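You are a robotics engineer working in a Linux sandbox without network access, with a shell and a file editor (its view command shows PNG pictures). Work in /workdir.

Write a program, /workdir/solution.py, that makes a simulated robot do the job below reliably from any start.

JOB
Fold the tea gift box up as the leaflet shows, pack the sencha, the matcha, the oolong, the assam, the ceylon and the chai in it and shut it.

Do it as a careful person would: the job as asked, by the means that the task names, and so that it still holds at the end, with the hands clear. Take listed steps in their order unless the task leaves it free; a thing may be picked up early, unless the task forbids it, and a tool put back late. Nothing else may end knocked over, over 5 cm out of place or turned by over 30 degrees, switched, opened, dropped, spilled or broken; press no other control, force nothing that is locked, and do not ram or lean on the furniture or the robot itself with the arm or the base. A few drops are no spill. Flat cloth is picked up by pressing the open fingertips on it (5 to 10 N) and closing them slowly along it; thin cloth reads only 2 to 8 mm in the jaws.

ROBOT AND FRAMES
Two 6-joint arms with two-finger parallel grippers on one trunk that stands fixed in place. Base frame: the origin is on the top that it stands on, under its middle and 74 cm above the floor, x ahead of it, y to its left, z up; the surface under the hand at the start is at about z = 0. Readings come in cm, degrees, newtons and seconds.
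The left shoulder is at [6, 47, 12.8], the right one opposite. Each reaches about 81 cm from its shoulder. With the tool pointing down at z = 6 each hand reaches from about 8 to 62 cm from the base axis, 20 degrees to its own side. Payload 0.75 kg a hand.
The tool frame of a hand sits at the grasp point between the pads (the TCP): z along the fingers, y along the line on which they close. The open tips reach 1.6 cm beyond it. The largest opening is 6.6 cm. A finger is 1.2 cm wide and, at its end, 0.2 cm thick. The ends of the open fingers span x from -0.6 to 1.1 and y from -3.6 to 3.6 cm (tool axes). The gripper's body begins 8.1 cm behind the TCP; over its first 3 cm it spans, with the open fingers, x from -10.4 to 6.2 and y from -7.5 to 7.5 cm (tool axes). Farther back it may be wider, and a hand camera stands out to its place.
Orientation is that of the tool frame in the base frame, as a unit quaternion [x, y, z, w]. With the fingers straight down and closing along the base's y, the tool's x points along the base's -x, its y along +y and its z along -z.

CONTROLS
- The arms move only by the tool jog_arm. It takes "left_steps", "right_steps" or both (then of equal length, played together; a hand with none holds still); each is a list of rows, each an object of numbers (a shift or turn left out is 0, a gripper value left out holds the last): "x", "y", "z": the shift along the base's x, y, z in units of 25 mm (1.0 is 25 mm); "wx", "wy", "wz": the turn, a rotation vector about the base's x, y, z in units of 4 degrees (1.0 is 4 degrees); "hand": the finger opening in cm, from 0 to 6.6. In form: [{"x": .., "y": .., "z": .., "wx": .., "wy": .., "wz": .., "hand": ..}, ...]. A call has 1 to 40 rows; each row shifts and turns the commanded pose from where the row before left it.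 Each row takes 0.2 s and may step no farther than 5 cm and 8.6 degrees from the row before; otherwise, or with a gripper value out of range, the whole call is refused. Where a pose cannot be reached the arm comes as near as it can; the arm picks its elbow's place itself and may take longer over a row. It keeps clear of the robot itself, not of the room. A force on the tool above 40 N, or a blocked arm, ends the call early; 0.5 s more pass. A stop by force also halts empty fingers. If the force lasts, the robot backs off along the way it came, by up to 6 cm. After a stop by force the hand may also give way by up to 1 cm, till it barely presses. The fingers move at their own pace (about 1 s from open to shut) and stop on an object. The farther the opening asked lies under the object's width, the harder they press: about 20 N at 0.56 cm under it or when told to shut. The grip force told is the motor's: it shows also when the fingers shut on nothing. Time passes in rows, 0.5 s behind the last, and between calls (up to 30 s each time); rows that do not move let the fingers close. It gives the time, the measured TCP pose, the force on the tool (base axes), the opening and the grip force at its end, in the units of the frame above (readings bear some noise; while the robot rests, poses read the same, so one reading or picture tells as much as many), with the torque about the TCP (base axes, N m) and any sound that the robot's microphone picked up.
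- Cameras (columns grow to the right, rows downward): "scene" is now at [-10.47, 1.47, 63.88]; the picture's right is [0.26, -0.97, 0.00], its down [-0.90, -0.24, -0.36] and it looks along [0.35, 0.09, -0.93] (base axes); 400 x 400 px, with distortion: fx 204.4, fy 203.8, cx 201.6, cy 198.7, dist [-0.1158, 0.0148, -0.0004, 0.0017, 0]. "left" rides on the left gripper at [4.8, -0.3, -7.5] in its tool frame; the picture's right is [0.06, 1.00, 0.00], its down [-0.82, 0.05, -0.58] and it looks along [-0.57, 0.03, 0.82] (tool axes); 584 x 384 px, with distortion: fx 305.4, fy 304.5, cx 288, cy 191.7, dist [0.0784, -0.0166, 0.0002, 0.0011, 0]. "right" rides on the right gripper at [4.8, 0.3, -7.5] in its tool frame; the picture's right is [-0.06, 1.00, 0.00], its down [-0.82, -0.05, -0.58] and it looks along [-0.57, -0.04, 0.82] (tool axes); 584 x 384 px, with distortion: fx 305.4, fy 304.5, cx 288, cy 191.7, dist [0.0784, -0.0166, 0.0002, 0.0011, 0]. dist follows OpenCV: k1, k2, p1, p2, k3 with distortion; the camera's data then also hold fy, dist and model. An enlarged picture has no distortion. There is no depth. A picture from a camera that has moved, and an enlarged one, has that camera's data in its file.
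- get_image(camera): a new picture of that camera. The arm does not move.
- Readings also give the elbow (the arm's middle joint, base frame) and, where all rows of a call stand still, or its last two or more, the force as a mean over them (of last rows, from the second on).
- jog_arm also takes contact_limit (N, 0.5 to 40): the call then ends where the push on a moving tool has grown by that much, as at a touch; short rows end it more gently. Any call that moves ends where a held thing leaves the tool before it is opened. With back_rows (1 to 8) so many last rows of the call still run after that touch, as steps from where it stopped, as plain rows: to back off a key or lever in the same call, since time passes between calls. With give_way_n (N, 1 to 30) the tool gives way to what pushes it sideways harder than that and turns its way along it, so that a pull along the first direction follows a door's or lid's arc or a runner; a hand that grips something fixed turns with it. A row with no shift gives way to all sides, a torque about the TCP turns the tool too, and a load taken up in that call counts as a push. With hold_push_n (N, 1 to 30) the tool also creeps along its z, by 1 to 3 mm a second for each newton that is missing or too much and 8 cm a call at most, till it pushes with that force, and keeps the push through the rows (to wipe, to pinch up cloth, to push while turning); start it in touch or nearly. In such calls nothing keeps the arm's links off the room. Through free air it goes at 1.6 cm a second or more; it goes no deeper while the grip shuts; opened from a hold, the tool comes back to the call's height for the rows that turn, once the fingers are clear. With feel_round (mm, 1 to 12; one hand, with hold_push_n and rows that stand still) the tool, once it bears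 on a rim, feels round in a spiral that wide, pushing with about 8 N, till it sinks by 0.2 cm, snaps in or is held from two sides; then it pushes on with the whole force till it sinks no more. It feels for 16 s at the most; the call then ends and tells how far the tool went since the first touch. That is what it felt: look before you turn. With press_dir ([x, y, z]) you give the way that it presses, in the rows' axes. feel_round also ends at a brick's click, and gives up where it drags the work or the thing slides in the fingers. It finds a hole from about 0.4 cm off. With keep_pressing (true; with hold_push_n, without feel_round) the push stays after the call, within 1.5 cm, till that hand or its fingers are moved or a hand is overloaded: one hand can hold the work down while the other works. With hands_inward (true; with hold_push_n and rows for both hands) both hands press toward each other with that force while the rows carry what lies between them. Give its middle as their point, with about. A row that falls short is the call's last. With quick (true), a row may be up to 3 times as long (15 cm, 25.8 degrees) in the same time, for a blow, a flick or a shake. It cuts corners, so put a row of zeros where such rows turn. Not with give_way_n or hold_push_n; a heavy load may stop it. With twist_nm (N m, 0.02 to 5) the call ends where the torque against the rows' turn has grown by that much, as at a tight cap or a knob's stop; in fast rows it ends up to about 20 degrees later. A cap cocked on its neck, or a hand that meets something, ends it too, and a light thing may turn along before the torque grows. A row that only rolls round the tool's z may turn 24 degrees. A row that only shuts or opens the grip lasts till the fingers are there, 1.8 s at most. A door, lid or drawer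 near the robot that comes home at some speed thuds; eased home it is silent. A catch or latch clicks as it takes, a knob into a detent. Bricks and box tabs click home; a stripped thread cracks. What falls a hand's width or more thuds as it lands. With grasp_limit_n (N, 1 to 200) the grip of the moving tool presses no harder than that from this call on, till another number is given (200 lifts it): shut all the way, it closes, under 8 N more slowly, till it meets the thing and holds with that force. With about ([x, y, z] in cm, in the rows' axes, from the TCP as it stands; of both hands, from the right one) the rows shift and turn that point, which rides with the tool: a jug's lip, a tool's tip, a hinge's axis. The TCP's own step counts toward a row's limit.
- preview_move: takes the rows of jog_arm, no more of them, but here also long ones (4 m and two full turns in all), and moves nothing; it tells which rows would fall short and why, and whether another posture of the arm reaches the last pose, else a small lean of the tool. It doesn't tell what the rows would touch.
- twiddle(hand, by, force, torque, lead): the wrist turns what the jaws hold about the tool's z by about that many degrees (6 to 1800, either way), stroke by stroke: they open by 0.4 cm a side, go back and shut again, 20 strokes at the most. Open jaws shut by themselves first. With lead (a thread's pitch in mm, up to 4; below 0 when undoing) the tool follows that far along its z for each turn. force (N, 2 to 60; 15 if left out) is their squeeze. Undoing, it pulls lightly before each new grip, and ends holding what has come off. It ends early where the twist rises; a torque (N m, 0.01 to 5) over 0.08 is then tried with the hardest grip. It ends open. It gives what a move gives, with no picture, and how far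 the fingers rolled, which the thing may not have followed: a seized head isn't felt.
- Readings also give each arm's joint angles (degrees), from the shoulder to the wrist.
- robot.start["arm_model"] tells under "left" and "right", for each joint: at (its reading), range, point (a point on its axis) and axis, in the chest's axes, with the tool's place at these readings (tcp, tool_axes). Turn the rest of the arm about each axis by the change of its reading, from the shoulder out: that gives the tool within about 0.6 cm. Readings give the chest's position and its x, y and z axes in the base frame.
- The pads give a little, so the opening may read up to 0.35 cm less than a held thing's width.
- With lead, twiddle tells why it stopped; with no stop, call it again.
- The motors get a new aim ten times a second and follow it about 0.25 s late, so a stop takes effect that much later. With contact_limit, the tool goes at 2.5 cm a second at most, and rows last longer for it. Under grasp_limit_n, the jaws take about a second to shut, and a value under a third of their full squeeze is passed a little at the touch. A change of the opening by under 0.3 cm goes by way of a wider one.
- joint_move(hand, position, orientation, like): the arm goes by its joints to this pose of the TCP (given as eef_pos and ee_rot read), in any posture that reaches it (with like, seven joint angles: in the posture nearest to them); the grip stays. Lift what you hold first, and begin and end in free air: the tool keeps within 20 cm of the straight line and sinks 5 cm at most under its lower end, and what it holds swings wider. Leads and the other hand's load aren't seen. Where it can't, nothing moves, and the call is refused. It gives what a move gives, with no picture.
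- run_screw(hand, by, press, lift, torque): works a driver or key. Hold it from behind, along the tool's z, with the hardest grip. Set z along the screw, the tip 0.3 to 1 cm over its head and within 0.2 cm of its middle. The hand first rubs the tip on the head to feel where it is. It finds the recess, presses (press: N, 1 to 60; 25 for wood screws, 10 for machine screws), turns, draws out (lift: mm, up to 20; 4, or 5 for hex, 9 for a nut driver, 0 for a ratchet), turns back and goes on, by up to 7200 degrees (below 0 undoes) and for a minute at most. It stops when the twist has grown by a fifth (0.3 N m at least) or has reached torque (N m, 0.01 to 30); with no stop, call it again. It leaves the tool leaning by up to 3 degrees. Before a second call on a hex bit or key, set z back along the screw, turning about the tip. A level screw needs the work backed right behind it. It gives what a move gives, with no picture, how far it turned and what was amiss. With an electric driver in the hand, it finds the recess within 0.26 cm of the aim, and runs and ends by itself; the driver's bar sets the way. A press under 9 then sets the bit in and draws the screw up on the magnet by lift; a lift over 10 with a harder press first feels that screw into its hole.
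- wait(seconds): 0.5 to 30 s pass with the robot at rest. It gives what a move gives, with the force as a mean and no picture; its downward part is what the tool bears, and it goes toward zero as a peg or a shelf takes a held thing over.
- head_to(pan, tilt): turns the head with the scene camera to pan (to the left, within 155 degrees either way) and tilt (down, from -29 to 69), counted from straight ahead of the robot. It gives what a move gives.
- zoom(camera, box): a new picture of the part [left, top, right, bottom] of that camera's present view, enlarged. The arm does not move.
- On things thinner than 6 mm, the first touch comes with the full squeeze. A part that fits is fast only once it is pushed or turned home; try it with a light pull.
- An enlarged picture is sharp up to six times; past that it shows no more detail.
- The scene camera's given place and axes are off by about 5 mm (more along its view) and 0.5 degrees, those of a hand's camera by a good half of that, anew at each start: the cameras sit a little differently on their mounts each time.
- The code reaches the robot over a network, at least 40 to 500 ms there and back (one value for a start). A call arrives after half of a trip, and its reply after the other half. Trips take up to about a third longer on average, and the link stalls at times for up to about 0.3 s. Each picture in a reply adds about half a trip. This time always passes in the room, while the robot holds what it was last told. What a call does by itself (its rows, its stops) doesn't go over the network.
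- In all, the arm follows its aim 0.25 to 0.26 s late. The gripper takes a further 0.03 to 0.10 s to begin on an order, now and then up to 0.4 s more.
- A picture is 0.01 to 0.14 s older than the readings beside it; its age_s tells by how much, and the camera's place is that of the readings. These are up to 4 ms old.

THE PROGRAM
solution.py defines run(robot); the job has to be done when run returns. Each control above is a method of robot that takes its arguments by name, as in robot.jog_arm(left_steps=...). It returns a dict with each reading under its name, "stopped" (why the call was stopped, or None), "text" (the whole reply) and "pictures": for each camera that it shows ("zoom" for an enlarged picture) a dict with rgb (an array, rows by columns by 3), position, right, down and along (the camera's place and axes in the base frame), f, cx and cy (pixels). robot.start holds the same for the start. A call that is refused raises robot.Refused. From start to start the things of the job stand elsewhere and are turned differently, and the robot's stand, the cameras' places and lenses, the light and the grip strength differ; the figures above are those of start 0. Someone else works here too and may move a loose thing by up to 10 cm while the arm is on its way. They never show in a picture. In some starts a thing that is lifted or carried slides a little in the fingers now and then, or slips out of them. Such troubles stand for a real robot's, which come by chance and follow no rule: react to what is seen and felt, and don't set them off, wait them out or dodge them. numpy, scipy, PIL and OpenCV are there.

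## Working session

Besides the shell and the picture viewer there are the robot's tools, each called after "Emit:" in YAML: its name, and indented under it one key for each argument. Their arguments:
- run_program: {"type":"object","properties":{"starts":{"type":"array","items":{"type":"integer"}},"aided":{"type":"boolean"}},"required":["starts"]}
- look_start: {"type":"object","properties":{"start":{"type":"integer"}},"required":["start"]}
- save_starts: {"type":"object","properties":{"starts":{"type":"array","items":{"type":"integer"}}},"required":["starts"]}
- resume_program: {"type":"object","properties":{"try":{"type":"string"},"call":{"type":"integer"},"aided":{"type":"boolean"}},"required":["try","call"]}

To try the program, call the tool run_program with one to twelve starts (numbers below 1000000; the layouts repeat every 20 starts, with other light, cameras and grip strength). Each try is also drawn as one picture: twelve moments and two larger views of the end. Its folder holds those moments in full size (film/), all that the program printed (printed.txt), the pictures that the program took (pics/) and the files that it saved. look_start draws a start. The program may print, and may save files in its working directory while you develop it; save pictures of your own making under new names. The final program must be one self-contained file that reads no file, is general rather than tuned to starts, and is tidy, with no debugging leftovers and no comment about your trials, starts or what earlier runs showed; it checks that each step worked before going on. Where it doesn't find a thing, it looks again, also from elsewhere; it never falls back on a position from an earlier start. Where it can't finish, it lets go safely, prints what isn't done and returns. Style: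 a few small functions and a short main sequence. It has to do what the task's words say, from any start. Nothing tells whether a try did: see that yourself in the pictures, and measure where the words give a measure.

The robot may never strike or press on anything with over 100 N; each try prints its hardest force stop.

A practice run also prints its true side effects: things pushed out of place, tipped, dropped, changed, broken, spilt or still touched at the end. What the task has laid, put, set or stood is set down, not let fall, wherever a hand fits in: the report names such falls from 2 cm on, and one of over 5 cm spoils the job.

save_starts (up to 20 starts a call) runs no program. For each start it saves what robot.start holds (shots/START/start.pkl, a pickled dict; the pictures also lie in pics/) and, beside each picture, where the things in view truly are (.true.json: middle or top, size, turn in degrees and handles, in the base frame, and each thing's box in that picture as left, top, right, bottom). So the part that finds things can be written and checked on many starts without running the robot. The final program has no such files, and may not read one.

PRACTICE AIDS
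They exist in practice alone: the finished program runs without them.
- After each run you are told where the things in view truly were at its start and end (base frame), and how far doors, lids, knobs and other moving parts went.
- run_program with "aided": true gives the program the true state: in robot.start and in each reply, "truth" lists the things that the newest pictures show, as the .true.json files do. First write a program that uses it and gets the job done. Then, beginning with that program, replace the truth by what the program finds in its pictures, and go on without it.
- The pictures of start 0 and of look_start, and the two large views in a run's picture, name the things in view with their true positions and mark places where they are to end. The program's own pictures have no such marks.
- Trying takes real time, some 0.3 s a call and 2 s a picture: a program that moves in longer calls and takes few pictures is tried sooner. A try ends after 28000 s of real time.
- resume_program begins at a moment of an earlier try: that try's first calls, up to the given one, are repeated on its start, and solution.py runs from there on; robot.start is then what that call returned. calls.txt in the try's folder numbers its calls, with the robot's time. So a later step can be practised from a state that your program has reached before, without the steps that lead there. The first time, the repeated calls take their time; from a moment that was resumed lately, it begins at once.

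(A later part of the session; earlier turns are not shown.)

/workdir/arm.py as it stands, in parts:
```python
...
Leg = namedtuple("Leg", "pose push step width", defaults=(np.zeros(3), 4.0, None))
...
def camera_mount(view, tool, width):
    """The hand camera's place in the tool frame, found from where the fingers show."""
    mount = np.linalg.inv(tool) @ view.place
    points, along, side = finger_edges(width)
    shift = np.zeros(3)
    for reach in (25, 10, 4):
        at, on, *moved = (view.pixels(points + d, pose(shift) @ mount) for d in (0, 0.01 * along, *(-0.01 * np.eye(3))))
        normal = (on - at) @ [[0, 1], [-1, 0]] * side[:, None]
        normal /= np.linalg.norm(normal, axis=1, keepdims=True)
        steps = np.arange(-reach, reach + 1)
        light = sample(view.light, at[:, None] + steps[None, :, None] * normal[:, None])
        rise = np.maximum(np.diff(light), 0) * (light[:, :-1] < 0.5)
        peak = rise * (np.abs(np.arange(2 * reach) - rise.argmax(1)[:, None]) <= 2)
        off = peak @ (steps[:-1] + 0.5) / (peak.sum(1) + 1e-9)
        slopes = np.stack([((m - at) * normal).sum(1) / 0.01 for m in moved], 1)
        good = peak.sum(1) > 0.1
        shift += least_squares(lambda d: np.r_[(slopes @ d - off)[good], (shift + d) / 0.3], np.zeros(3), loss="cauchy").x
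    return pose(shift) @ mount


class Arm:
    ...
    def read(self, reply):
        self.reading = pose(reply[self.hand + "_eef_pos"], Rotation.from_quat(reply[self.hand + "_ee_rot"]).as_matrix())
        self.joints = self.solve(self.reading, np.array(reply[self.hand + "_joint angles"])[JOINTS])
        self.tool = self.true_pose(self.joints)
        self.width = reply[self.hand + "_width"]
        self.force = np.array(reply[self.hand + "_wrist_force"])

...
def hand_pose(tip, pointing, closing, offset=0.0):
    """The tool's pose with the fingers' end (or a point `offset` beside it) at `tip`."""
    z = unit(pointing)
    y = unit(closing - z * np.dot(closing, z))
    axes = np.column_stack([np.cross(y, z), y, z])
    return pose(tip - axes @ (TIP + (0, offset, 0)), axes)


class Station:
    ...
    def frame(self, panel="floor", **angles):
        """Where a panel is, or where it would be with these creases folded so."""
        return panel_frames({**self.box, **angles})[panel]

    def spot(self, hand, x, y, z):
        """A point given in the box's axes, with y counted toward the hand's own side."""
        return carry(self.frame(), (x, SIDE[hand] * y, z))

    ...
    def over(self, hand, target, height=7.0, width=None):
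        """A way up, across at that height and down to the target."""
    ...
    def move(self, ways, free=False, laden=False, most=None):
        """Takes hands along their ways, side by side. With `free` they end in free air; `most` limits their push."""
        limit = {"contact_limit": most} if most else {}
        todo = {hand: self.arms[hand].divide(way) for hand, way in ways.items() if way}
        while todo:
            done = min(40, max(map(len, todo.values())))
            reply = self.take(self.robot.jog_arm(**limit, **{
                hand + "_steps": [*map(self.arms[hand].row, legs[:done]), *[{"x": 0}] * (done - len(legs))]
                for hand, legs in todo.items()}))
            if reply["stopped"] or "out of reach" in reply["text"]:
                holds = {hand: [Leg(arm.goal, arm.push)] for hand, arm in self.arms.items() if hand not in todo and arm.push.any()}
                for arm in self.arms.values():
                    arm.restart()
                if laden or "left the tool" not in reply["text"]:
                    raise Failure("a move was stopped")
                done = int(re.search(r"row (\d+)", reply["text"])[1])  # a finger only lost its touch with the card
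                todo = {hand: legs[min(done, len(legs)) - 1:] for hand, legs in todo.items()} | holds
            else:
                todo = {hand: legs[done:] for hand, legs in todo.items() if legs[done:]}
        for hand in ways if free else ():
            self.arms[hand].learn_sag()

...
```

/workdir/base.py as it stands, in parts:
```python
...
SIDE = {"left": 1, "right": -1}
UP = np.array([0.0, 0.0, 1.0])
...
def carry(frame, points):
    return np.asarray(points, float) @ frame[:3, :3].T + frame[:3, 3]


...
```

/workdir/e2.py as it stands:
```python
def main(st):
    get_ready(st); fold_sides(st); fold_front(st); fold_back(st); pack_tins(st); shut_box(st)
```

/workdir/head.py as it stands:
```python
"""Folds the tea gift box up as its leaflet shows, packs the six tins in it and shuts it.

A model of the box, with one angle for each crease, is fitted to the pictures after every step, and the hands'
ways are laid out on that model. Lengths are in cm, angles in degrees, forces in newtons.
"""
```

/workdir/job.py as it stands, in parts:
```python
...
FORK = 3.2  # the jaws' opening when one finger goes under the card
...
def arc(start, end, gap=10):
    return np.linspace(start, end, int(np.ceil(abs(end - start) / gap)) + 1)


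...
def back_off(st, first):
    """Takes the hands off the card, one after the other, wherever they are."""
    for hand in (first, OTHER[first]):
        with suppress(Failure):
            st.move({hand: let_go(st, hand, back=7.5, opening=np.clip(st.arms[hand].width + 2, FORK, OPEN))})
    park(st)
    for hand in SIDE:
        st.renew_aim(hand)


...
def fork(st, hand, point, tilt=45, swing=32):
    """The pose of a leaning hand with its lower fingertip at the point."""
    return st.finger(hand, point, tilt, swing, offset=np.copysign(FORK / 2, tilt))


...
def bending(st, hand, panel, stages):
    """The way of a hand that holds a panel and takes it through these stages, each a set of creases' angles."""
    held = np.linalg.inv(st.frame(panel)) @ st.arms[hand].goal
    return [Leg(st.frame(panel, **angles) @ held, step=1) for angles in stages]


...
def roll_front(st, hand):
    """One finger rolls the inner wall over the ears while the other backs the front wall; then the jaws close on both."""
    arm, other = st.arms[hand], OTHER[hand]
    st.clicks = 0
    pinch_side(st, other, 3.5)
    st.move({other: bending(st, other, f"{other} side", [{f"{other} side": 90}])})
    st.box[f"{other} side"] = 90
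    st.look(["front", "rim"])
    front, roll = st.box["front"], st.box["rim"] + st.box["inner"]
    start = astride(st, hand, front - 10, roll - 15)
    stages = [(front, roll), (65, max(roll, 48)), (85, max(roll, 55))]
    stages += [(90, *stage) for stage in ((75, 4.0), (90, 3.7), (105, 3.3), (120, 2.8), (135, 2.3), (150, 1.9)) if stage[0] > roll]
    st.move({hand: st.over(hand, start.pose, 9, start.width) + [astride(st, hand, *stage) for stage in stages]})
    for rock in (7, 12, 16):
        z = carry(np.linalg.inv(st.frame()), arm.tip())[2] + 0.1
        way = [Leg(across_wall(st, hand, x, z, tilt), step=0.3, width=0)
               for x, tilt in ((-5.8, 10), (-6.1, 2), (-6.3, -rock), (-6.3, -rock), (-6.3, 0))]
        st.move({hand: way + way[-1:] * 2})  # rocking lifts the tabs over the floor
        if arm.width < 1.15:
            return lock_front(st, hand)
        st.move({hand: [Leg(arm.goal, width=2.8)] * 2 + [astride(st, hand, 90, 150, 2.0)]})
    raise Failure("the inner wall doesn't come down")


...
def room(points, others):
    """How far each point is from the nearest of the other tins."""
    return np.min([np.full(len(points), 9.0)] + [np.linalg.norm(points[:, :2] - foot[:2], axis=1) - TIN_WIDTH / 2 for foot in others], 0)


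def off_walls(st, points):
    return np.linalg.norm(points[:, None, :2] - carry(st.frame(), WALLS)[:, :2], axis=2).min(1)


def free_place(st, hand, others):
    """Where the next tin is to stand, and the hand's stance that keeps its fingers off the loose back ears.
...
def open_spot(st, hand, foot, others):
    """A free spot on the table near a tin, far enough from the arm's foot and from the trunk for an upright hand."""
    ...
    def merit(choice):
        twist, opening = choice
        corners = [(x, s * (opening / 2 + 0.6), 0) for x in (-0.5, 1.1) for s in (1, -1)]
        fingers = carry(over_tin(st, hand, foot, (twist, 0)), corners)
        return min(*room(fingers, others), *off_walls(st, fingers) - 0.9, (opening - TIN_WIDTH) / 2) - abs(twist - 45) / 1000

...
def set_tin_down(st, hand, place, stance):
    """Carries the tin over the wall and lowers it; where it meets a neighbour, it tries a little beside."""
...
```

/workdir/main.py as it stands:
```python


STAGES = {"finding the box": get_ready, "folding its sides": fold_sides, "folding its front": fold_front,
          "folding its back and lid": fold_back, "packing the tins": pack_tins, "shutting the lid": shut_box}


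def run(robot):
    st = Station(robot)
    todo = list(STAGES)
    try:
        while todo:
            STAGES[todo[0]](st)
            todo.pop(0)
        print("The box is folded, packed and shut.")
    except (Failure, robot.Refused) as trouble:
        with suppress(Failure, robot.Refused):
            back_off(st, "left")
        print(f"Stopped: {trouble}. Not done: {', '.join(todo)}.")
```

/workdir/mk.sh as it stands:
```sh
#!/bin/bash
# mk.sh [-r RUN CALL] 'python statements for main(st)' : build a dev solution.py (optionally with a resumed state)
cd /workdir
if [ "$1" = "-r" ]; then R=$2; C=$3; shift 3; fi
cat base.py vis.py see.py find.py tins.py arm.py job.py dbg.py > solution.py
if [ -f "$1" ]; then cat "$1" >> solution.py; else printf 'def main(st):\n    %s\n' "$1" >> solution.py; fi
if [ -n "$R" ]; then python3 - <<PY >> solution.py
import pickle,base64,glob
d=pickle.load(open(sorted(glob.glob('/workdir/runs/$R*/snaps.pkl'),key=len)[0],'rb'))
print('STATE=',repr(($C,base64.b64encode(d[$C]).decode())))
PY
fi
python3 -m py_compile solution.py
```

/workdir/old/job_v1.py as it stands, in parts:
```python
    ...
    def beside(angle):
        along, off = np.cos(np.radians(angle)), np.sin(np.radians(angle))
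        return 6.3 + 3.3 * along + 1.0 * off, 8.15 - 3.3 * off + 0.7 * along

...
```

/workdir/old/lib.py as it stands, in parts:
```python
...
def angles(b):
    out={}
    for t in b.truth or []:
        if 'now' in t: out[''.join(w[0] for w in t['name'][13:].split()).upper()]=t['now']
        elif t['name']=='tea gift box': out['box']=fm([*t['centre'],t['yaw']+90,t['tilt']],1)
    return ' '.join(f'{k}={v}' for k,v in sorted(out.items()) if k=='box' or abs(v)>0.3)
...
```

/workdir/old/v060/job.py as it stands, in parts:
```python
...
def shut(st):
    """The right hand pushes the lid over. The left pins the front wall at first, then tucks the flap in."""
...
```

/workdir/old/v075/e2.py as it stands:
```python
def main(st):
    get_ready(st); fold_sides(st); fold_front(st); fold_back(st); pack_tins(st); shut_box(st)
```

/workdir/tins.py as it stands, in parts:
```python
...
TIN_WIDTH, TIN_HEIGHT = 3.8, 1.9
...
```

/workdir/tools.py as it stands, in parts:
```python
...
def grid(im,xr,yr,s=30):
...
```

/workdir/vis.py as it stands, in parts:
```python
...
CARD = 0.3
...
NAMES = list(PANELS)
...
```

```bash
cd /workdir; cat vis.py see.py find.py tins.py
```

```text
# ---------------------------------------------------------------- the box

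CARD = 0.3


def mirrored(half):
    """The whole outline of a panel from its left half."""
    return half + [(x, -y) for x, y in half[::-1]]


def box_panels():
    """name: (parent, point on the crease, its axis, outline in the flat blank).

    Box axes: x toward the lid, y to the left. The outline's closing edge is the crease."""
    fore, aft = (0, 1, 0), (0, -1, 0)
    panels = {
        "floor": (None, (0, 0), fore, mirrored([(-6.65, 8.15), (6.65, 8.15)])),
        "front": ("floor", (-6.65, 0), fore, mirrored([(-6.65, 8.15), (-11.15, 8.15)])),
        "rim": ("front", (-11.15, 0), fore, mirrored([(-11.15, 7.75), (-11.8, 7.75)])),
        "inner": ("rim", (-11.8, 0), fore, mirrored(
            [(-11.8, 7.75), (-15.95, 7.45), (-15.95, 6.15), (-16.25, 5.95), (-16.25, 2.8), (-15.95, 2.6)])),
        "back": ("floor", (6.65, 0), aft, mirrored([(6.65, 8.07), (11.15, 8.07)])),
        "lid": ("back", (11.15, 0), aft, mirrored([(11.15, 7.7), (23.4, 7.7)])),
        "flap": ("lid", (23.4, 0), aft, mirrored([(23.4, 7.1), (27.0, 6.0)])),
    }
    pairs = {
        "side": ("floor", (0, 8.15), None, [(-6.3, 8.15), (-6.3, 12.5), (6.3, 12.5), (6.3, 8.15)]),
        "front ear": ("side", (-6.3, 0), fore,
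                      [(-6.3, 8.35), (-12.05, 8.35), (-12.05, 11.3), (-10.1, 12.35), (-6.3, 12.35)]),
        "back ear": ("side", (6.3, 0), aft, [(6.3, 8.35), (11.45, 8.35), (11.45, 11.35), (9.6, 12.35), (6.3, 12.35)]),
        "wing": ("lid", (0, 7.7), None, [(11.65, 7.7), (11.9, 8.45), (12.4, 9.2), (13.3, 10.0), (14.45, 10.7),
                                         (15.75, 11.3), (21.25, 11.3), (22.6, 7.7)]),
    }
    for hand, s in SIDE.items():
        for name, (parent, (x, y), axis, outline) in pairs.items():
            parent = f"{hand} side" if parent == "side" else parent
            panels[f"{hand} {name}"] = (parent, (x, s * y), axis or (s, 0, 0), [(u, s * v) for u, v in outline])
    return panels


PANELS = box_panels()
NAMES = list(PANELS)
SLOTS = [[(-6.13, s * 2.6), (-6.13, s * 6.2), (-5.68, s * 6.2), (-5.68, s * 2.6)] for s in (1, -1)]


def panel_frames(state):
    """Where each panel is: 4x4 maps from the flat blank to the table."""
    frames = {}
    for name, (parent, point, axis, _) in PANELS.items():
        if parent is None:
            frames[name] = pose([state["x"], state["y"], 0], turn(UP, state["yaw"]))
        else:
            frames[name] = frames[parent] @ turn_about([*point, CARD / 2], axis, state[name])
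    return frames


def inside(outline, xy):
    """Which of the points lie in the polygon."""
    a = np.array(outline, float)
    b = np.roll(a, -1, 0)
    x, y = np.transpose(xy)[:2, :, None]
    cross = a[:, 0] + (y - a[:, 1]) * (b[:, 0] - a[:, 0]) / (b[:, 1] - a[:, 1] + 1e-12)
    return (((a[:, 1] > y) != (b[:, 1] > y)) & (x < cross)).sum(1) % 2 == 1


def on_card(xy):
    """Which of the points lie on the flat blank."""
    return np.any([inside(PANELS[n][3], xy) for n in NAMES], 0) & ~np.any([inside(slot, xy) for slot in SLOTS], 0)


def cut_edges(gap=0.35):
    """Points along the cut edges of the blank: their panel, place and outward direction."""
    found = []
    rings = [(name, PANELS[name][3]) for name in NAMES] + [("floor", slot) for slot in SLOTS]
    for name, ring in rings:
        for a, b in zip(np.array(ring), np.roll(ring, -1, 0)):
            count = max(1, int(np.linalg.norm(b - a) / gap))
            found += [(NAMES.index(name), a + (b - a) * (k + 0.5) / count, s * unit([b[1] - a[1], a[0] - b[0]]))
                      for k in range(count) for s in (1, -1)]
    panel, point, out = map(np.array, zip(*found))
    keep = on_card(point - 0.05 * out) & ~on_card(point + 0.05 * out)
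    return panel[keep], point[keep], out[keep]


EDGE_PANEL, EDGE_POINT, EDGE_OUT = cut_edges()

# ---------------------------------------------------------------- seeing


class View:
    """A picture with its camera; `place` maps the camera's axes to the table."""

    def __init__(self, picture, shift=np.eye(4)):
        self.rgb = picture["rgb"]
        axes = Rotation.from_matrix(np.column_stack([picture[k] for k in ("right", "down", "along")])).as_matrix()
        self.place = shift @ pose(picture["position"], axes)
        self.lens = np.array([[picture["f"], 0, picture["cx"]], [0, picture.get("fy", picture["f"]), picture["cy"]],
                              [0, 0, 1]], float)
        self.dist = np.array(picture.get("dist", np.zeros(5)), float)
        grey = cv2.GaussianBlur(self.rgb.astype(np.float32) @ np.float32([0.2, 0.35, 0.45]), (0, 0), 0.7)
        self.light = grey / np.percentile(grey, 95)
        red, green, blue = cv2.split(np.log(cv2.GaussianBlur(self.rgb.astype(np.float32), (0, 0), 0.7) + 6))
        self.tones = 0.3 * green + 1.6 * (blue - red)  # mostly the hue, which shadows hardly change
        dark = cv2.morphologyEx((self.light < 0.2).astype(np.uint8), cv2.MORPH_OPEN, np.ones((9, 9), np.uint8))
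        self.clear = cv2.erode(1 - dark, np.ones((7, 7), np.uint8), borderValue=0).astype(np.float32)

    def pixels(self, points, place=None):
        p = carry(np.linalg.inv(self.place if place is None else place), points)
        xy = np.clip(p[..., :2] / np.maximum(p[..., 2:], 0.1), -1.6, 1.6)
        x, y, r2 = xy[..., 0], xy[..., 1], (xy ** 2).sum(-1)
        k1, k2, p1, p2, k3 = self.dist
        scale = 1 + r2 * (k1 + r2 * (k2 + r2 * k3))
        bent = np.stack([x * scale + 2 * p1 * x * y + p2 * (r2 + 2 * x * x),
                         y * scale + p1 * (r2 + 2 * y * y) + 2 * p2 * x * y], -1)
        return bent * np.diag(self.lens)[:2] + self.lens[:2, 2]

    def on_plane(self, pixels, height):
        xy = cv2.undistortPoints(np.array(pixels, float).reshape(-1, 1, 2), self.lens, self.dist)[:, 0]
        rays = np.column_stack([xy, np.ones(len(xy))]) @ self.place[:3, :3].T
        return self.place[:3, 3] + rays * (height - self.place[2, 3]) / rays[:, 2:]


def sample(image, pixels):
    return map_coordinates(image, [pixels[..., 1], pixels[..., 0]], order=1, cval=0.0)


def visible_edges(state, eye):
    """The cut edges that the box doesn't hide from the eye: their numbers, and which face shows."""
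    frames = panel_frames(state)
    stack = np.array([frames[n] for n in NAMES])
    eyes = np.array([carry(np.linalg.inv(f), eye) for f in stack])
    level = np.where(eyes[EDGE_PANEL, 2] > CARD / 2, CARD, 0.0)
    flat = np.column_stack([EDGE_POINT, level])
    points = np.einsum("nij,nj->ni", stack[EDGE_PANEL, :3, :3], flat) + stack[EDGE_PANEL, :3, 3]
    seen = np.abs(eyes[EDGE_PANEL, 2] - level) > 0.08 * np.linalg.norm(points - eye, axis=1)
    seen &= (EDGE_PANEL != NAMES.index("flap")) | (EDGE_POINT[:, 0] < 25.5) | (points[:, 2] > 2)  # under the leaflet
    for k, name in enumerate(NAMES):
        local = carry(np.linalg.inv(stack[k]), points)
        for face in (0, CARD):
            share = (face - local[:, 2]) / (eyes[k, 2] - local[:, 2] + 1e-9)
            hit = local + share[:, None] * (eyes[k] - local)
            seen &= ~((share > 0.004) & (share < 1) & (EDGE_PANEL != k) & inside(PANELS[name][3], hit))
    return np.flatnonzero(seen), level[seen]


def edge_pixels(view, state, place, which, level):
    """Where these edge points show in the view, and the outward direction there."""
    frames = panel_frames(state)
    stack = np.array([frames[n] for n in NAMES])[EDGE_PANEL[which]]
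    along = EDGE_OUT[which] @ [[0, 1], [-1, 0]]
    flat = np.stack([np.column_stack([EDGE_POINT[which] + 0.1 * d, level]) for d in (0, along, EDGE_OUT[which])])
    at, on, out = view.pixels(np.einsum("nij,knj->kni", stack[:, :3, :3], flat) + stack[:, :3, 3], place)
    normal = (on - at) @ [[0, 1], [-1, 0]]
    normal /= np.linalg.norm(normal, axis=1, keepdims=True) + 1e-9
    return at, normal * np.sign(((out - at) * normal).sum(1, keepdims=True))


def edge_strength(view, at, normal, reach):
    """How sharply the picture turns darker outward, pixel by pixel along each normal."""
    steps = np.arange(-reach - 1, reach + 2)
    path = at[:, None] + steps[None, :, None] * normal[:, None]
    light, clear = sample(view.light, path), sample(view.clear, path)
    drop = (light[:, :-2] - light[:, 2:]) / (light[:, :-2] + light[:, 2:] + 0.25)
    return drop * (clear[:, 1:-1] > 0.99), clear[:, reach + 1] > 0.99


def fit_box(view, state, loose, spread=None, pivot=None):
    """Lays the box's cut edges on the picture.

    `loose` tells how far each named value of the state may be off, `spread` (6x6) how far the camera may be
    shifted and turned (cm, degrees) about `pivot`. Gives the state, the camera's correction, the share of the
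    edges that were found, and the values' covariance."""
    keys = list(loose)
    pivot = view.place[:3, 3] if pivot is None else pivot
    root = block_diag(np.linalg.cholesky(np.eye(6) * 1e-8 if spread is None else spread), *loose.values())

    def unpack(z):
        v = root @ z
        return {**state, **{k: state[k] + d for k, d in zip(keys, v[6:])}}, nudge(v[:6], pivot)

    def linearised(z):
        now, shift = unpack(z)
        edges = visible_edges(now, (shift @ view.place)[:3, 3])
        at, normal = edge_pixels(view, now, shift @ view.place, *edges)
        half = np.array(view.light.shape[::-1]) / 2
        near = (np.abs(at - half) < half + 60).all(1)
        slopes = []
        for step in np.eye(len(z)) * 0.01:
            now, shift = unpack(z + step)
            slopes.append(((edge_pixels(view, now, shift @ view.place, *edges)[0] - at) * normal).sum(1) / 0.01)
        return at[near], normal[near], np.array(slopes).T[near]

    def search(z, scale):
        at, normal, slopes = linearised(z)
        reach = int(np.clip(2.5 * scale * np.percentile(np.linalg.norm(slopes, axis=1), 80), 4, 60))
        drop = np.clip(edge_strength(view, at, normal, reach)[0], 0, 0.12)
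        drop = gaussian_filter1d(maximum_filter1d(drop, 1 + 2 * (reach // 12), axis=1), 0.7 + reach / 20, axis=1)
        tries = np.random.default_rng(0).normal(size=(4000, len(z))) * scale
        offsets = np.clip(np.rint(tries @ slopes.T).astype(int), -reach, reach) + reach
        score = drop[np.arange(len(at)), offsets].sum(1) - 0.05 * ((z + tries) ** 2).sum(1)
        return z + tries[np.argsort(-score)[:4]]

    def polish(z):
        for reach in (12, 8, 5, 3, 3):
            at, normal, slopes = linearised(z)
            drop, clear = edge_strength(view, at, normal, reach)
            steps = np.arange(-reach, reach + 1)
            best = np.clip((np.minimum(drop, 0.1 + 0.2 * drop) * (1 - 0.4 * np.abs(steps) / reach)).argmax(1), 1, 2 * reach - 1)
            a, b, c = (drop[np.arange(len(at)), best + k] for k in (-1, 0, 1))
            off = steps[best] + np.clip((a - c) / (2 * (a - 2 * b + c) - 1e-9), -1, 1)
            move = np.zeros(len(z))
            for _ in range(6):
                weight = (b > 0.025) / (1 + ((off - slopes @ move) / max(0.8, reach / 4)) ** 2) ** 2 / 4
                info = slopes.T @ (slopes * weight[:, None]) + np.eye(len(z))
                move = np.linalg.solve(info, slopes.T @ (weight * off) - z)
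            z = z + move
        found = (b > 0.025) & (np.abs(off - slopes @ move) < 1.2)
        return found.sum() - 0.3 * (clear & ~found).sum() - z @ z / 2, z, found.sum(), clear.sum(), info

    zero = np.zeros(len(root))
    starts = [zero] + [search(z, 0.3)[0] for z in search(zero, 1.0)]
    _, z, found, shown, info = max(map(polish, starts), key=lambda result: result[0])
    return (*unpack(z), found / max(shown, 80), root @ np.linalg.inv(info) @ root.T)


# ---------------------------------------------------------------- seeing how the box is folded

CUT_TONE = -0.53  # a cut through the card is darker and browner than the table
FACE_TONES = (-0.25, 0, 0.2, 0.6, 1), (-0.28, -0.06, 0.1, 0.3, 0.4)  # a face's tone by how far it turns to the light
LIGHT = (0.25, 0, 1)
STEPS = {"x": 0.12, "y": 0.12, "yaw": 0.5, "back": 1, "lid": 1}


def card_faces():
    """The faces of the panels as slabs of card: their panel, outward direction, whether they are cuts, and corners."""
    for k, name in enumerate(NAMES):
        ring = np.array(PANELS[name][3])
        for z in (0, CARD):
            yield k, UP * np.sign(z - CARD / 2), False, [(x, y, z) for x, y in ring]
        for slot in SLOTS if name == "floor" else ():
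            yield k, UP, True, [(x, y, CARD) for x, y in slot]
        for a, b in zip(ring, np.roll(ring, -1, 0)):
            for out in unit([b[1] - a[1], a[0] - b[0]]) * [[1], [-1]]:
                if not on_card([(a + b) / 2 + 0.05 * out]):
                    yield k, (*out, 0), True, [(*a, 0), (*b, 0), (*b, CARD), (*a, CARD)]


*FACES, FACE_CORNERS = zip(*card_faces())
FACE_PANEL, FACE_OUT, FACE_CUT = map(np.array, FACES)
FACE_START = np.cumsum([0, *map(len, FACE_CORNERS)])
CORNERS, CORNER_PANEL = np.vstack(FACE_CORNERS), np.repeat(FACE_PANEL, np.diff(FACE_START))


def box_corners(state):
    frames = np.array(list(panel_frames(state).values()))[CORNER_PANEL]
    return np.einsum("nij,nj->ni", frames[:, :3, :3], CORNERS) + frames[:, :3, 3]


def far_to_near(frames, corners, eye):
    """An order in which the panels can be drawn over each other."""
    levels = np.einsum("pk,pck->pc", frames[:, :3, 2], np.vstack([corners, eye]) - frames[:, None, :3, 3]) - CARD / 2
    levels, first = levels[:, :-1] * np.sign(levels[:, -1:]), np.searchsorted(CORNER_PANEL, range(len(NAMES)))
    may_cover = (np.maximum.reduceat(levels, first, 1) < 0.33) | (np.minimum.reduceat(levels, first, 1) > -0.33).T
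    waits_for = (may_cover & ~may_cover.T).astype(int)
    for _ in NAMES:
        panel = waits_for.sum(1).argmin()
        waits_for[:, panel], waits_for[panel, panel] = 0, 99
        yield panel


def sketch(view, state):
    """The tones in which the box would show in the view."""
    frames, eye = np.array(list(panel_frames(state).values())), view.place[:3, 3]
    corners = np.einsum("nij,nj->ni", frames[CORNER_PANEL, :3, :3], CORNERS) + frames[CORNER_PANEL, :3, 3]
    out = np.einsum("nij,nj->ni", frames[FACE_PANEL, :3, :3], FACE_OUT)
    shown = ((eye - corners[FACE_START[:-1]]) * out).sum(1) > 0
    tones = 128 + 100 * np.where(FACE_CUT, CUT_TONE, np.interp(out @ LIGHT, *FACE_TONES))
    pixels = np.rint(32 * view.pixels(corners) + 8).astype(np.int32)  # in sixteenths, of an image of twice the size
    image = np.full(np.multiply(view.light.shape, 2), 128, np.uint8)
    for panel in far_to_near(frames, corners, eye):
        for k in np.flatnonzero(shown & (FACE_PANEL == panel)):
            cv2.fillPoly(image, [pixels[FACE_START[k]:FACE_START[k + 1]]], tones[k], shift=4)
    return cv2.resize(image, view.light.shape[::-1], interpolation=cv2.INTER_AREA).astype(np.float32) / 100


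def edges_of(tones, blur):
    """An image's slopes along its columns and rows; no edge counts for more than one."""
    tones = cv2.GaussianBlur(tones, (0, 0), blur)
    dx, dy = (cv2.Sobel(tones, -1, k, 1 - k, ksize=1) for k in (1, 0))
    return np.array([dx, dy]) / np.sqrt(dx * dx + dy * dy + 0.012)


def place_box(view, state, reach):
    """The state with the box slid (by up to `reach` cm) and turned to where its edges meet the picture's."""
    middle = np.array([state["x"], state["y"], 2])
    margin = int(np.linalg.norm(view.pixels(middle + (0, reach, 0)) - view.pixels(middle)) / 2)
    seen = [np.pad(e, margin) for e in edges_of(cv2.pyrDown(view.tones), 0.8) * cv2.pyrDown(view.clear)]
    found = []
    for yaw in state["yaw"] + np.arange(-3 * reach, 3 * reach, 1.5):
        drawn = edges_of(cv2.pyrDown(sketch(view, {**state, "yaw": yaw})), 0.95)
        _, match, _, at = cv2.minMaxLoc(sum(cv2.matchTemplate(s, d, cv2.TM_CCORR) for s, d in zip(seen, drawn)))
        found.append((match, *view.on_plane(view.pixels(middle) + 2 * np.subtract(at, margin), 2)[0, :2], yaw))
    return {**state, **dict(zip(("x", "y", "yaw"), max(found)[1:]))}


def fit_folds(view, expected, panels):
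    """Draws the box with these panels at all angles. Gives the best drawing's merit, the share of its edges
    that the picture has too, and its state."""
    seen = edges_of(view.tones, 0.7)

    def rated(state):
        drawn = edges_of(sketch(view, state), 1.0) * view.clear
        met, shown = np.vdot(drawn, seen), np.vdot(drawn, drawn) + 1
        surprise = sum(np.log1p(((state[name] - expected[name]) / 7) ** 2) for name in panels)
        return met - 0.4 * shown - 10 * surprise, met / shown, state

    def scan(best, key, values):
        return max([best] + [rated({**best[2], key: value}) for value in values], key=lambda rating: rating[0])

    def refine(best, keys, size):
        for key in keys:
            best = scan(best, key, best[2][key] + size * STEPS.get(key, 2) * np.array([-3, -2, -1, 1, 2, 3]))
        return best

    best = refine(rated(expected), ("x", "y", "yaw"), 1)
    for name in sorted(panels, key=NAMES.index):
        best = scan(best, name, np.arange(-30 if "ear" in name else 0, 112, STEPS.get(name, 2)))
    for size in (1, 0.6, 0.3):
        best = refine(best, ("x", "y", "yaw", *panels), size)
    return best


def find_blank(view):
    """Roughly where the flat blank lies: its outline is slid and turned over a plan of the table."""
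    cell, span = 0.5, 60
    grid = np.stack(np.meshgrid(np.arange(-30, 80, cell), np.arange(-60, 60, cell), [CARD], indexing="ij"), -1)[:, :, 0]
    plan = sample(np.clip(view.light, 0.4, 1.1), view.pixels(grid)).astype(np.float32)
    rises = np.gradient(cv2.GaussianBlur(plan, (0, 0), 1.2))
    best = []
    for yaw in range(-45, 46, 3):
        axes = turn(UP, yaw)[:2, :2]
        rows, columns = (np.rint(EDGE_POINT @ axes.T / cell).astype(int) + span).T
        score = 0
        for rise, out in zip(rises, (EDGE_OUT @ axes.T).T):
            outline = np.zeros((2 * span + 1, 2 * span + 1), np.float32)
            np.add.at(outline, (rows, columns), -out)
            score = score + cv2.filter2D(np.clip(rise, -0.04, 0.04), -1, outline, borderType=cv2.BORDER_CONSTANT)
        best.append((score.max(), yaw, *grid[np.unravel_index(score.argmax(), score.shape)][:2]))
    _, yaw, x, y = max(best)
    return {"x": x, "y": y, "yaw": yaw}



# ---------------------------------------------------------------- seeing the tins

TIN_WIDTH, TIN_HEIGHT = 3.8, 1.9
LID_TINTS = {"sencha": (-0.6, -0.4), "matcha": (-0.06, 0.1), "oolong": (1.1, -0.25),
             "assam": (0.32, -0.3), "ceylon": (-0.45, 0.6), "chai": (0.4, 0.55)}  # log red/green and blue/green


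def find_discs(view, middle, reach, height=TIN_HEIGHT):
    """Level discs of a tin's size at that height, the roundest first: roundness (to 1), foot, tint against the table."""
    cell = 0.12
    steps = np.arange(-reach, reach, cell)
    grid = np.stack(np.meshgrid(middle[0] + steps, middle[1] + steps, [height], indexing="ij"), -1)[:, :, 0]
    plan = cv2.remap(view.rgb, view.pixels(grid).astype(np.float32), None, cv2.INTER_LINEAR, borderMode=cv2.BORDER_REPLICATE)
    plan = np.log(cv2.GaussianBlur(plan.astype(np.float32), (0, 0), 0.7) + 4)
    rises = np.gradient(plan, axis=0) + 1j * np.gradient(plan, axis=1)
    edges = (rises ** 2).sum(-1) / ((np.abs(rises) ** 2).sum(-1) + 0.006)  # doubled angles: either way round
    steps = np.arange(-20, 21) * cell
    around = steps[:, None] + 1j * steps
    arcs = []
    for angle in np.arange(8) * np.pi / 4:
        ring = np.exp(-0.5 * ((np.abs(around) - 1.8) / 0.13) ** 2) * (np.abs(np.angle(around / np.exp(1j * angle))) < np.pi / 8)
        ring = ring / ring.sum() * np.exp(2j * np.angle(around))
        arcs.append(sum(cv2.filter2D(part(edges), -1, part(ring), borderType=cv2.BORDER_CONSTANT) for part in (np.real, np.imag)))
    score = np.sort(arcs, 0)[1:6].mean(0)
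    tints = plan[..., ::2] - plan[..., 1:2]
    table = np.median(tints[plan[..., 1] > np.median(plan[..., 1])], 0)
    lid = np.argwhere(np.abs(around) < 1.45) - 20
    discs = []
    for peak in np.argwhere((score == cv2.dilate(score, np.ones((25, 25)))) & (score > 0.2)):
        cells = tuple(np.clip(peak + lid, 0, len(plan) - 1).T)
        unlettered = plan[cells].sum(1) <= np.median(plan[cells].sum(1))
        discs.append((score[tuple(peak)], grid[tuple(peak)] - TIN_HEIGHT * UP, tints[cells][unlettered].mean(0) - table))
    return sorted(discs, key=lambda disc: -disc[0])


def name_tins(discs, names):
    """The feet of those of the named tins that are among the discs."""
    misfit = np.array([[0.5 * np.linalg.norm(tint - LID_TINTS[name]) - roundness for roundness, _, tint in discs]
                       + [-0.3] * len(names) for name in names])
    return {name: discs[k][1] for name, k in zip(names, linear_sum_assignment(misfit)[1]) if k < len(discs)}
```

```bash
cd /workdir; awk 'length>120 && !/PEEKS/ {print FILENAME":"FNR": "length}' head.py base.py vis.py see.py find.py tins.py arm.py job.py main.py | tr '\n' ' '
```

```text
vis.py:208: 128 tins.py:11: 121 tins.py:15: 125 tins.py:23: 128 tins.py:25: 130 tins.py:34: 121 arm.py:48: 122 arm.py:213: 131 job.py:90: 128 job.py:252: 125 job.py:268: 123 job.py:278: 121 job.py:300: 121 job.py:305: 134 job.py:330: 122 job.py:340: 131 job.py:356: 124 job.py:381: 125 job.py:392: 123 job.py:407: 126 job.py:440: 128 job.py:462: 121 job.py:485: 121 job.py:573: 137 job.py:602: 125 job.py:615: 125 job.py:639: 122 job.py:690: 127 
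```

```bash
cd /workdir; cat > wrap.py <<'E'
import ast,sys
def dump(s):
    t=ast.parse(s)
    for n in ast.walk(t):
        if isinstance(n,(ast.FunctionDef,ast.ClassDef)) and ast.get_docstring(n): n.body=n.body[1:]
    return ast.dump(t)
R={
'vis.py':[("            best = np.clip((np.minimum(drop, 0.1 + 0.2 * drop) * (1 - 0.4 * np.abs(steps) / reach)).argmax(1), 1, 2 * reach - 1)\n",
"            merit = np.minimum(drop, 0.1 + 0.2 * drop) * (1 - 0.4 * np.abs(steps) / reach)\n            best = np.clip(merit.argmax(1), 1, 2 * reach - 1)\n")],
'tins.py':[('''"""Level discs of a tin's size at that height, the roundest first: roundness (to 1), foot, tint against the table."""''','''"""Level discs of a tin's size at that height, roundest first: roundness (to 1), foot, tint against the table."""'''),
("None, cv2.INTER_LINEAR, borderMode=cv2.BORDER_REPLICATE)","None, cv2.INTER_LINEAR,\n                     borderMode=cv2.BORDER_REPLICATE)"),
("        ring = np.exp(-0.5 * ((np.abs(around) - 1.8) / 0.13) ** 2) * (np.abs(np.angle(around / np.exp(1j * angle))) < np.pi / 8)\n",
"        sector = np.abs(np.angle(around / np.exp(1j * angle))) < np.pi / 8\n        ring = np.exp(-0.5 * ((np.abs(around) - 1.8) / 0.13) ** 2) * sector\n"),
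("borderType=cv2.BORDER_CONSTANT) for part in (np.real, np.imag)))","borderType=cv2.BORDER_CONSTANT)\n                        for part in (np.real, np.imag)))"),
("        discs.append((score[tuple(peak)], grid[tuple(peak)] - TIN_HEIGHT * UP, tints[cells][unlettered].mean(0) - table))\n",
"        tint = tints[cells][unlettered].mean(0) - table\n        discs.append((score[tuple(peak)], grid[tuple(peak)] - TIN_HEIGHT * UP, tint))\n")],
'arm.py':[('''        shift += least_squares(lambda d: np.r_[(slopes @ d - off)[good], (shift + d) / 0.3], np.zeros(3), loss="cauchy").x''','''        shift += least_squares(lambda d: np.r_[(slopes @ d - off)[good], (shift + d) / 0.3], np.zeros(3),
                               loss="cauchy").x'''),
("for hand, arm in self.arms.items() if hand not in todo and arm.push.any()}","for hand, arm in self.arms.items()\n                         if hand not in todo and arm.push.any()}")],
}
for f,rs in R.items():
    s=open(f).read()
    for a,b in rs:
        assert s.count(a)==1,(f,a); s=s.replace(a,b)
    ast.parse(s); open(f,'w').write(s)
E
python3 wrap.py; awk 'length>120 && !/PEEKS/ {print FNR": "$0}' job.py
```

```text
90:     return hand_pose(carry(frame, (*spot, CARD / 2)), frame[:3, :3] @ (*inward, 0), frame[:3, 2] * np.sign(frame[:3, 2] @ jaws))
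252:     st.move({hand: [Leg(pose(UP * 1.2) @ st.arms[hand].goal), Leg(fork(st, hand, st.spot(hand, 4.5, 15, 3.5)), width=FORK)]})
268:     way = bending(st, hand, ear, [{side: 88, ear: a} for a in (*arc(st.box[ear], 150, 14), *[150] * 8, *arc(150, 92, 14))])
278:     way = [Leg(behind(st.finger(hand, carry(f, (9.4, SIDE[hand] * 10.6, 0)), 12, 30), f, 1.8), step=0.9) for f in frames]
300:         point = carry(st.frame("front", front=angle), (np.interp(angle, (60, 90), (-14.8, -13)), SIDE[hand] * 0.8, -0.1))
305:     st.move({hand: [Leg(pose(st.frame()[:3, 0] * 1.2) @ grips[0], step=0.8), Leg(grips[0], step=0.4, width=0)] + [Leg(grips[0])] * 3})
330:     """One finger rolls the inner wall over the ears while the other backs the front wall; then the jaws close on both."""
340:     stages += [(90, *stage) for stage in ((75, 4.0), (90, 3.7), (105, 3.3), (120, 2.8), (135, 2.3), (150, 1.9)) if stage[0] > roll]
356:     st.box.update({name: 90 for name in NAMES if name in ("front", "rim", "inner") or name.endswith(("side", "front ear"))})
381:     """The way of a hand that pushes the lid from behind, that far from its middle; a stage gives its two creases' angles."""
392:     """Tips the box to get under the lid, and raises the back wall by it; then slides the box to where both hands reach."""
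407:     """Twists the flap up while laying the lid down, and presses it over. Left short of the square, it wedges the lid shut."""
440:     """A hand that leans to its own side, with one fingertip on the lid and the other at or toward a point (x, z) of the box."""
462:     st.move({other: st.over(other, pose(1.2 * UP) @ pin, width=0), hand: st.over(hand, beside.pose, width=0)}, free=True)
485:     """Squeezes the flap under the lid and leads its edge in; where that lands on the front wall, it squeezes farther."""
573:     return np.min([np.full(len(points), 9.0)] + [np.linalg.norm(points[:, :2] - foot[:2], axis=1) - TIN_WIDTH / 2 for foot in others], 0)
602:     """The pose of the hand at a tin that stands on that point. The stance is its twist and its tilt about the jaws' line."""
615:         return min(*room(fingers, others), *off_walls(st, fingers) - 0.9, (opening - TIN_WIDTH) / 2) - abs(twist - 45) / 1000
639:     """Takes hold of the tin that the hand's camera finds near that point. Gives where it stood, and the hand's stance."""
690:             set_tin_down(st, hand, *(free_place(st, hand, others) if upright else (open_spot(st, hand, foot, others), stance)))
```

```bash
cd /workdir; cat > wrap.py <<'E'
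import ast
rs=[
("""    return hand_pose(carry(frame, (*spot, CARD / 2)), frame[:3, :3] @ (*inward, 0), frame[:3, 2] * np.sign(frame[:3, 2] @ jaws))
""","""    across = frame[:3, 2] * np.sign(frame[:3, 2] @ jaws)
    return hand_pose(carry(frame, (*spot, CARD / 2)), frame[:3, :3] @ (*inward, 0), across)
"""),
("st.arms[hand].goal), Leg(fork(st, hand, st.spot(hand, 4.5, 15, 3.5)), width=FORK)]})","st.arms[hand].goal),\n                    Leg(fork(st, hand, st.spot(hand, 4.5, 15, 3.5)), width=FORK)]})"),
("""    way = bending(st, hand, ear, [{side: 88, ear: a} for a in (*arc(st.box[ear], 150, 14), *[150] * 8, *arc(150, 92, 14))])
""","""    angles = *arc(st.box[ear], 150, 14), *[150] * 8, *arc(150, 92, 14)
    way = bending(st, hand, ear, [{side: 88, ear: angle} for angle in angles])
"""),
("12, 30), f, 1.8), step=0.9) for f in frames]","12, 30), f, 1.8), step=0.9)\n           for f in frames]"),
("""        point = carry(st.frame("front", front=angle), (np.interp(angle, (60, 90), (-14.8, -13)), SIDE[hand] * 0.8, -0.1))
""","""        spot = np.interp(angle, (60, 90), (-14.8, -13)), SIDE[hand] * 0.8, -0.1
        point = carry(st.frame("front", front=angle), spot)
"""),
("""step=0.8), Leg(grips[0], step=0.4, width=0)] + [Leg(grips[0])] * 3})""","""step=0.8), Leg(grips[0], step=0.4, width=0),
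                    *[Leg(grips[0])] * 3]})"""),
('''"""One finger rolls the inner wall over the ears while the other backs the front wall; then the jaws close on both."""''','''"""One finger rolls the inner wall over the ears while the other backs the front wall; the jaws close on both."""'''),
("""    stages = [(front, roll), (65, max(roll, 48)), (85, max(roll, 55))]
    stages += [(90, *stage) for stage in ((75, 4.0), (90, 3.7), (105, 3.3), (120, 2.8), (135, 2.3), (150, 1.9)) if stage[0] > roll]
""","""    heights = {75: 4.0, 90: 3.7, 105: 3.3, 120: 2.8, 135: 2.3, 150: 1.9}
    stages = [(front, roll), (65, max(roll, 48)), (85, max(roll, 55))]
    stages += [(90, angle, height) for angle, height in heights.items() if angle > roll]
"""),
("""    st.box.update({name: 90 for name in NAMES if name in ("front", "rim", "inner") or name.endswith(("side", "front ear"))})
""","""    st.box.update({name: 90 for name in NAMES if name.endswith(("side", "front ear", "front", "rim", "inner"))})
"""),
('''"""The way of a hand that pushes the lid from behind, that far from its middle; a stage gives its two creases' angles."""''','''"""The way of a hand that pushes the lid from behind, that far from its middle; a stage gives two creases' angles."""'''),
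('''"""Tips the box to get under the lid, and raises the back wall by it; then slides the box to where both hands reach."""''','''"""Tips the box to get under the lid, raises the back wall by it, and slides the box to where both hands reach."""'''),
('''"""Twists the flap up while laying the lid down, and presses it over. Left short of the square, it wedges the lid shut."""''','''"""Twists the flap up while laying the lid down, and presses it over.

    It is left short of the square, so that it wedges the lid shut."""'''),
('''"""A hand that leans to its own side, with one fingertip on the lid and the other at or toward a point (x, z) of the box."""''','''"""A hand that leans to its own side, one fingertip on the lid and the other at or toward a box's point (x, z)."""'''),
("""@ pin, width=0), hand: st.over(hand, beside.pose, width=0)}, free=True)""","""@ pin, width=0),
             hand: st.over(hand, beside.pose, width=0)}, free=True)"""),
('''"""Squeezes the flap under the lid and leads its edge in; where that lands on the front wall, it squeezes farther."""''','''"""Squeezes the flap under the lid and leads its edge in; where that lands on the front wall, it squeezes more."""'''),
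("""    return np.min([np.full(len(points), 9.0)] + [np.linalg.norm(points[:, :2] - foot[:2], axis=1) - TIN_WIDTH / 2 for foot in others], 0)
""","""    gaps = [np.linalg.norm(points[:, :2] - foot[:2], axis=1) - TIN_WIDTH / 2 for foot in others]
    return np.min([np.full(len(points), 9.0), *gaps], 0)
"""),
('''"""The pose of the hand at a tin that stands on that point. The stance is its twist and its tilt about the jaws' line."""''','''"""The hand's pose at a tin that stands on that point. The stance is its twist and its tilt about the jaws' line."""'''),
("""        return min(*room(fingers, others), *off_walls(st, fingers) - 0.9, (opening - TIN_WIDTH) / 2) - abs(twist - 45) / 1000
""","""        gap = min(*room(fingers, others), *off_walls(st, fingers) - 0.9, (opening - TIN_WIDTH) / 2)
        return gap - abs(twist - 45) / 1000
"""),
('''"""Takes hold of the tin that the hand's camera finds near that point. Gives where it stood, and the hand's stance."""''','''"""Takes hold of the tin that the hand's camera finds near that point. Gives where it stood, and the stance."""'''),
("""        with suppress(Failure):
            set_tin_down(st, hand, *(free_place(st, hand, others) if upright else (open_spot(st, hand, foot, others), stance)))
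""","""        target = free_place(st, hand, others) if upright else (open_spot(st, hand, foot, others), stance)
        with suppress(Failure):
            set_tin_down(st, hand, *target)
"""),
]
s=open('job.py').read()
for a,b in rs:
    assert s.count(a)==1,a; s=s.replace(a,b)
ast.parse(s); open('job.py','w').write(s)
E
python3 wrap.py; awk 'length>120 && !/PEEKS/ {print FILENAME FNR": "$0}' head.py base.py vis.py see.py find.py tins.py arm.py job.py main.py; ./mk.sh e2.py; python3 fake.py 4 2>&1 | tail -30 | cut -c1-170
```

```text
job.py388:     """The way of a hand that pushes the lid from behind, that far from its middle; a stage gives two creases' angles."""
start 4
  fold_over:879<fold_side:966 hands 2.0;  [L part -2.4,-4.8,-5.6 at 1.5,0.9,11.2 tip 0.2,4.1,2.7 | R part 0.2,7.5,-8.1 at 2.3,-0.5,12.2 tip 3.5,-3.0,0.3]
  fold_over:880<fold_side:966 hands 2.0;  [L part -2.4,-4.8,-5.6 at 1.8,1.4,12.1 tip 0.5,4.5,3.6 | R part 0.2,7.5,-8.1 at 2.3,-0.5,12.2 tip 3.5,-3.0,0.3]
  fold_over:879<fold_side:966 hands 2.0;  [L part 0.2,-7.5,-8.1 at 2.3,0.5,12.2 tip 3.5,3.0,0.3 | R part -2.4,4.8,-5.6 at 1.5,-0.9,11.2 tip 0.2,-4.1,2.7]
  fold_over:880<fold_side:966 hands 2.0;  [L part 0.2,-7.5,-8.1 at 2.3,0.5,12.2 tip 3.5,3.0,0.3 | R part -2.4,4.8,-5.6 at 1.8,-1.4,12.1 tip 0.5,-4.5,3.6]
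  fold_front_ear:1013 right pole 3.2; 
  sweep_back_ear:1026 hands 1.7;  [L part -1.8,-7.5,-9.0 at -0.8,-0.4,12.9 tip -3.0,2.6,0.3 | R part 2.2,7.5,-8.1 at 0.0,-1.7,13.6 tip 4.3,-5.4,2.6]
  sweep_back_ear:1026 hands 1.7;  [L part 2.2,-7.5,-8.1 at 0.0,1.6,13.6 tip 4.3,5.4,2.6 | R part -1.8,7.5,-9.0 at -0.8,0.4,12.9 tip -3.0,-2.6,0.3]
  pick_tin:1396 right pole 3.3; 
  pick_tin:1402 right pole 2.9; 
  pick_tin:1403 right pole 2.9; 
  set_tin_down:1413 right pole 3.1; 
  set_tin_down:1414 right jump -26.0; 
  park:761<survey:1300 right limit 7.8; right jump -28.3; 
  bring_lid_over:1212<back_the_box:1225 left jump -25.5; right leaflet 1.0; 
  bring_lid_over:1216<back_the_box:1225 right leaflet 1.0; 
  bring_lid_over:1217<back_the_box:1225 right leaflet 1.1; 
  tuck_flap:1251<shut_lid:1263 left pole 2.9; 
time 617 []
```

```bash
cd /workdir; sed -i "s/that far from its middle; a stage gives two creases' angles\./that far from its middle; a stage is two creases' angles./" job.py; ./mk.sh e2.py
```

```text
(no output)
```

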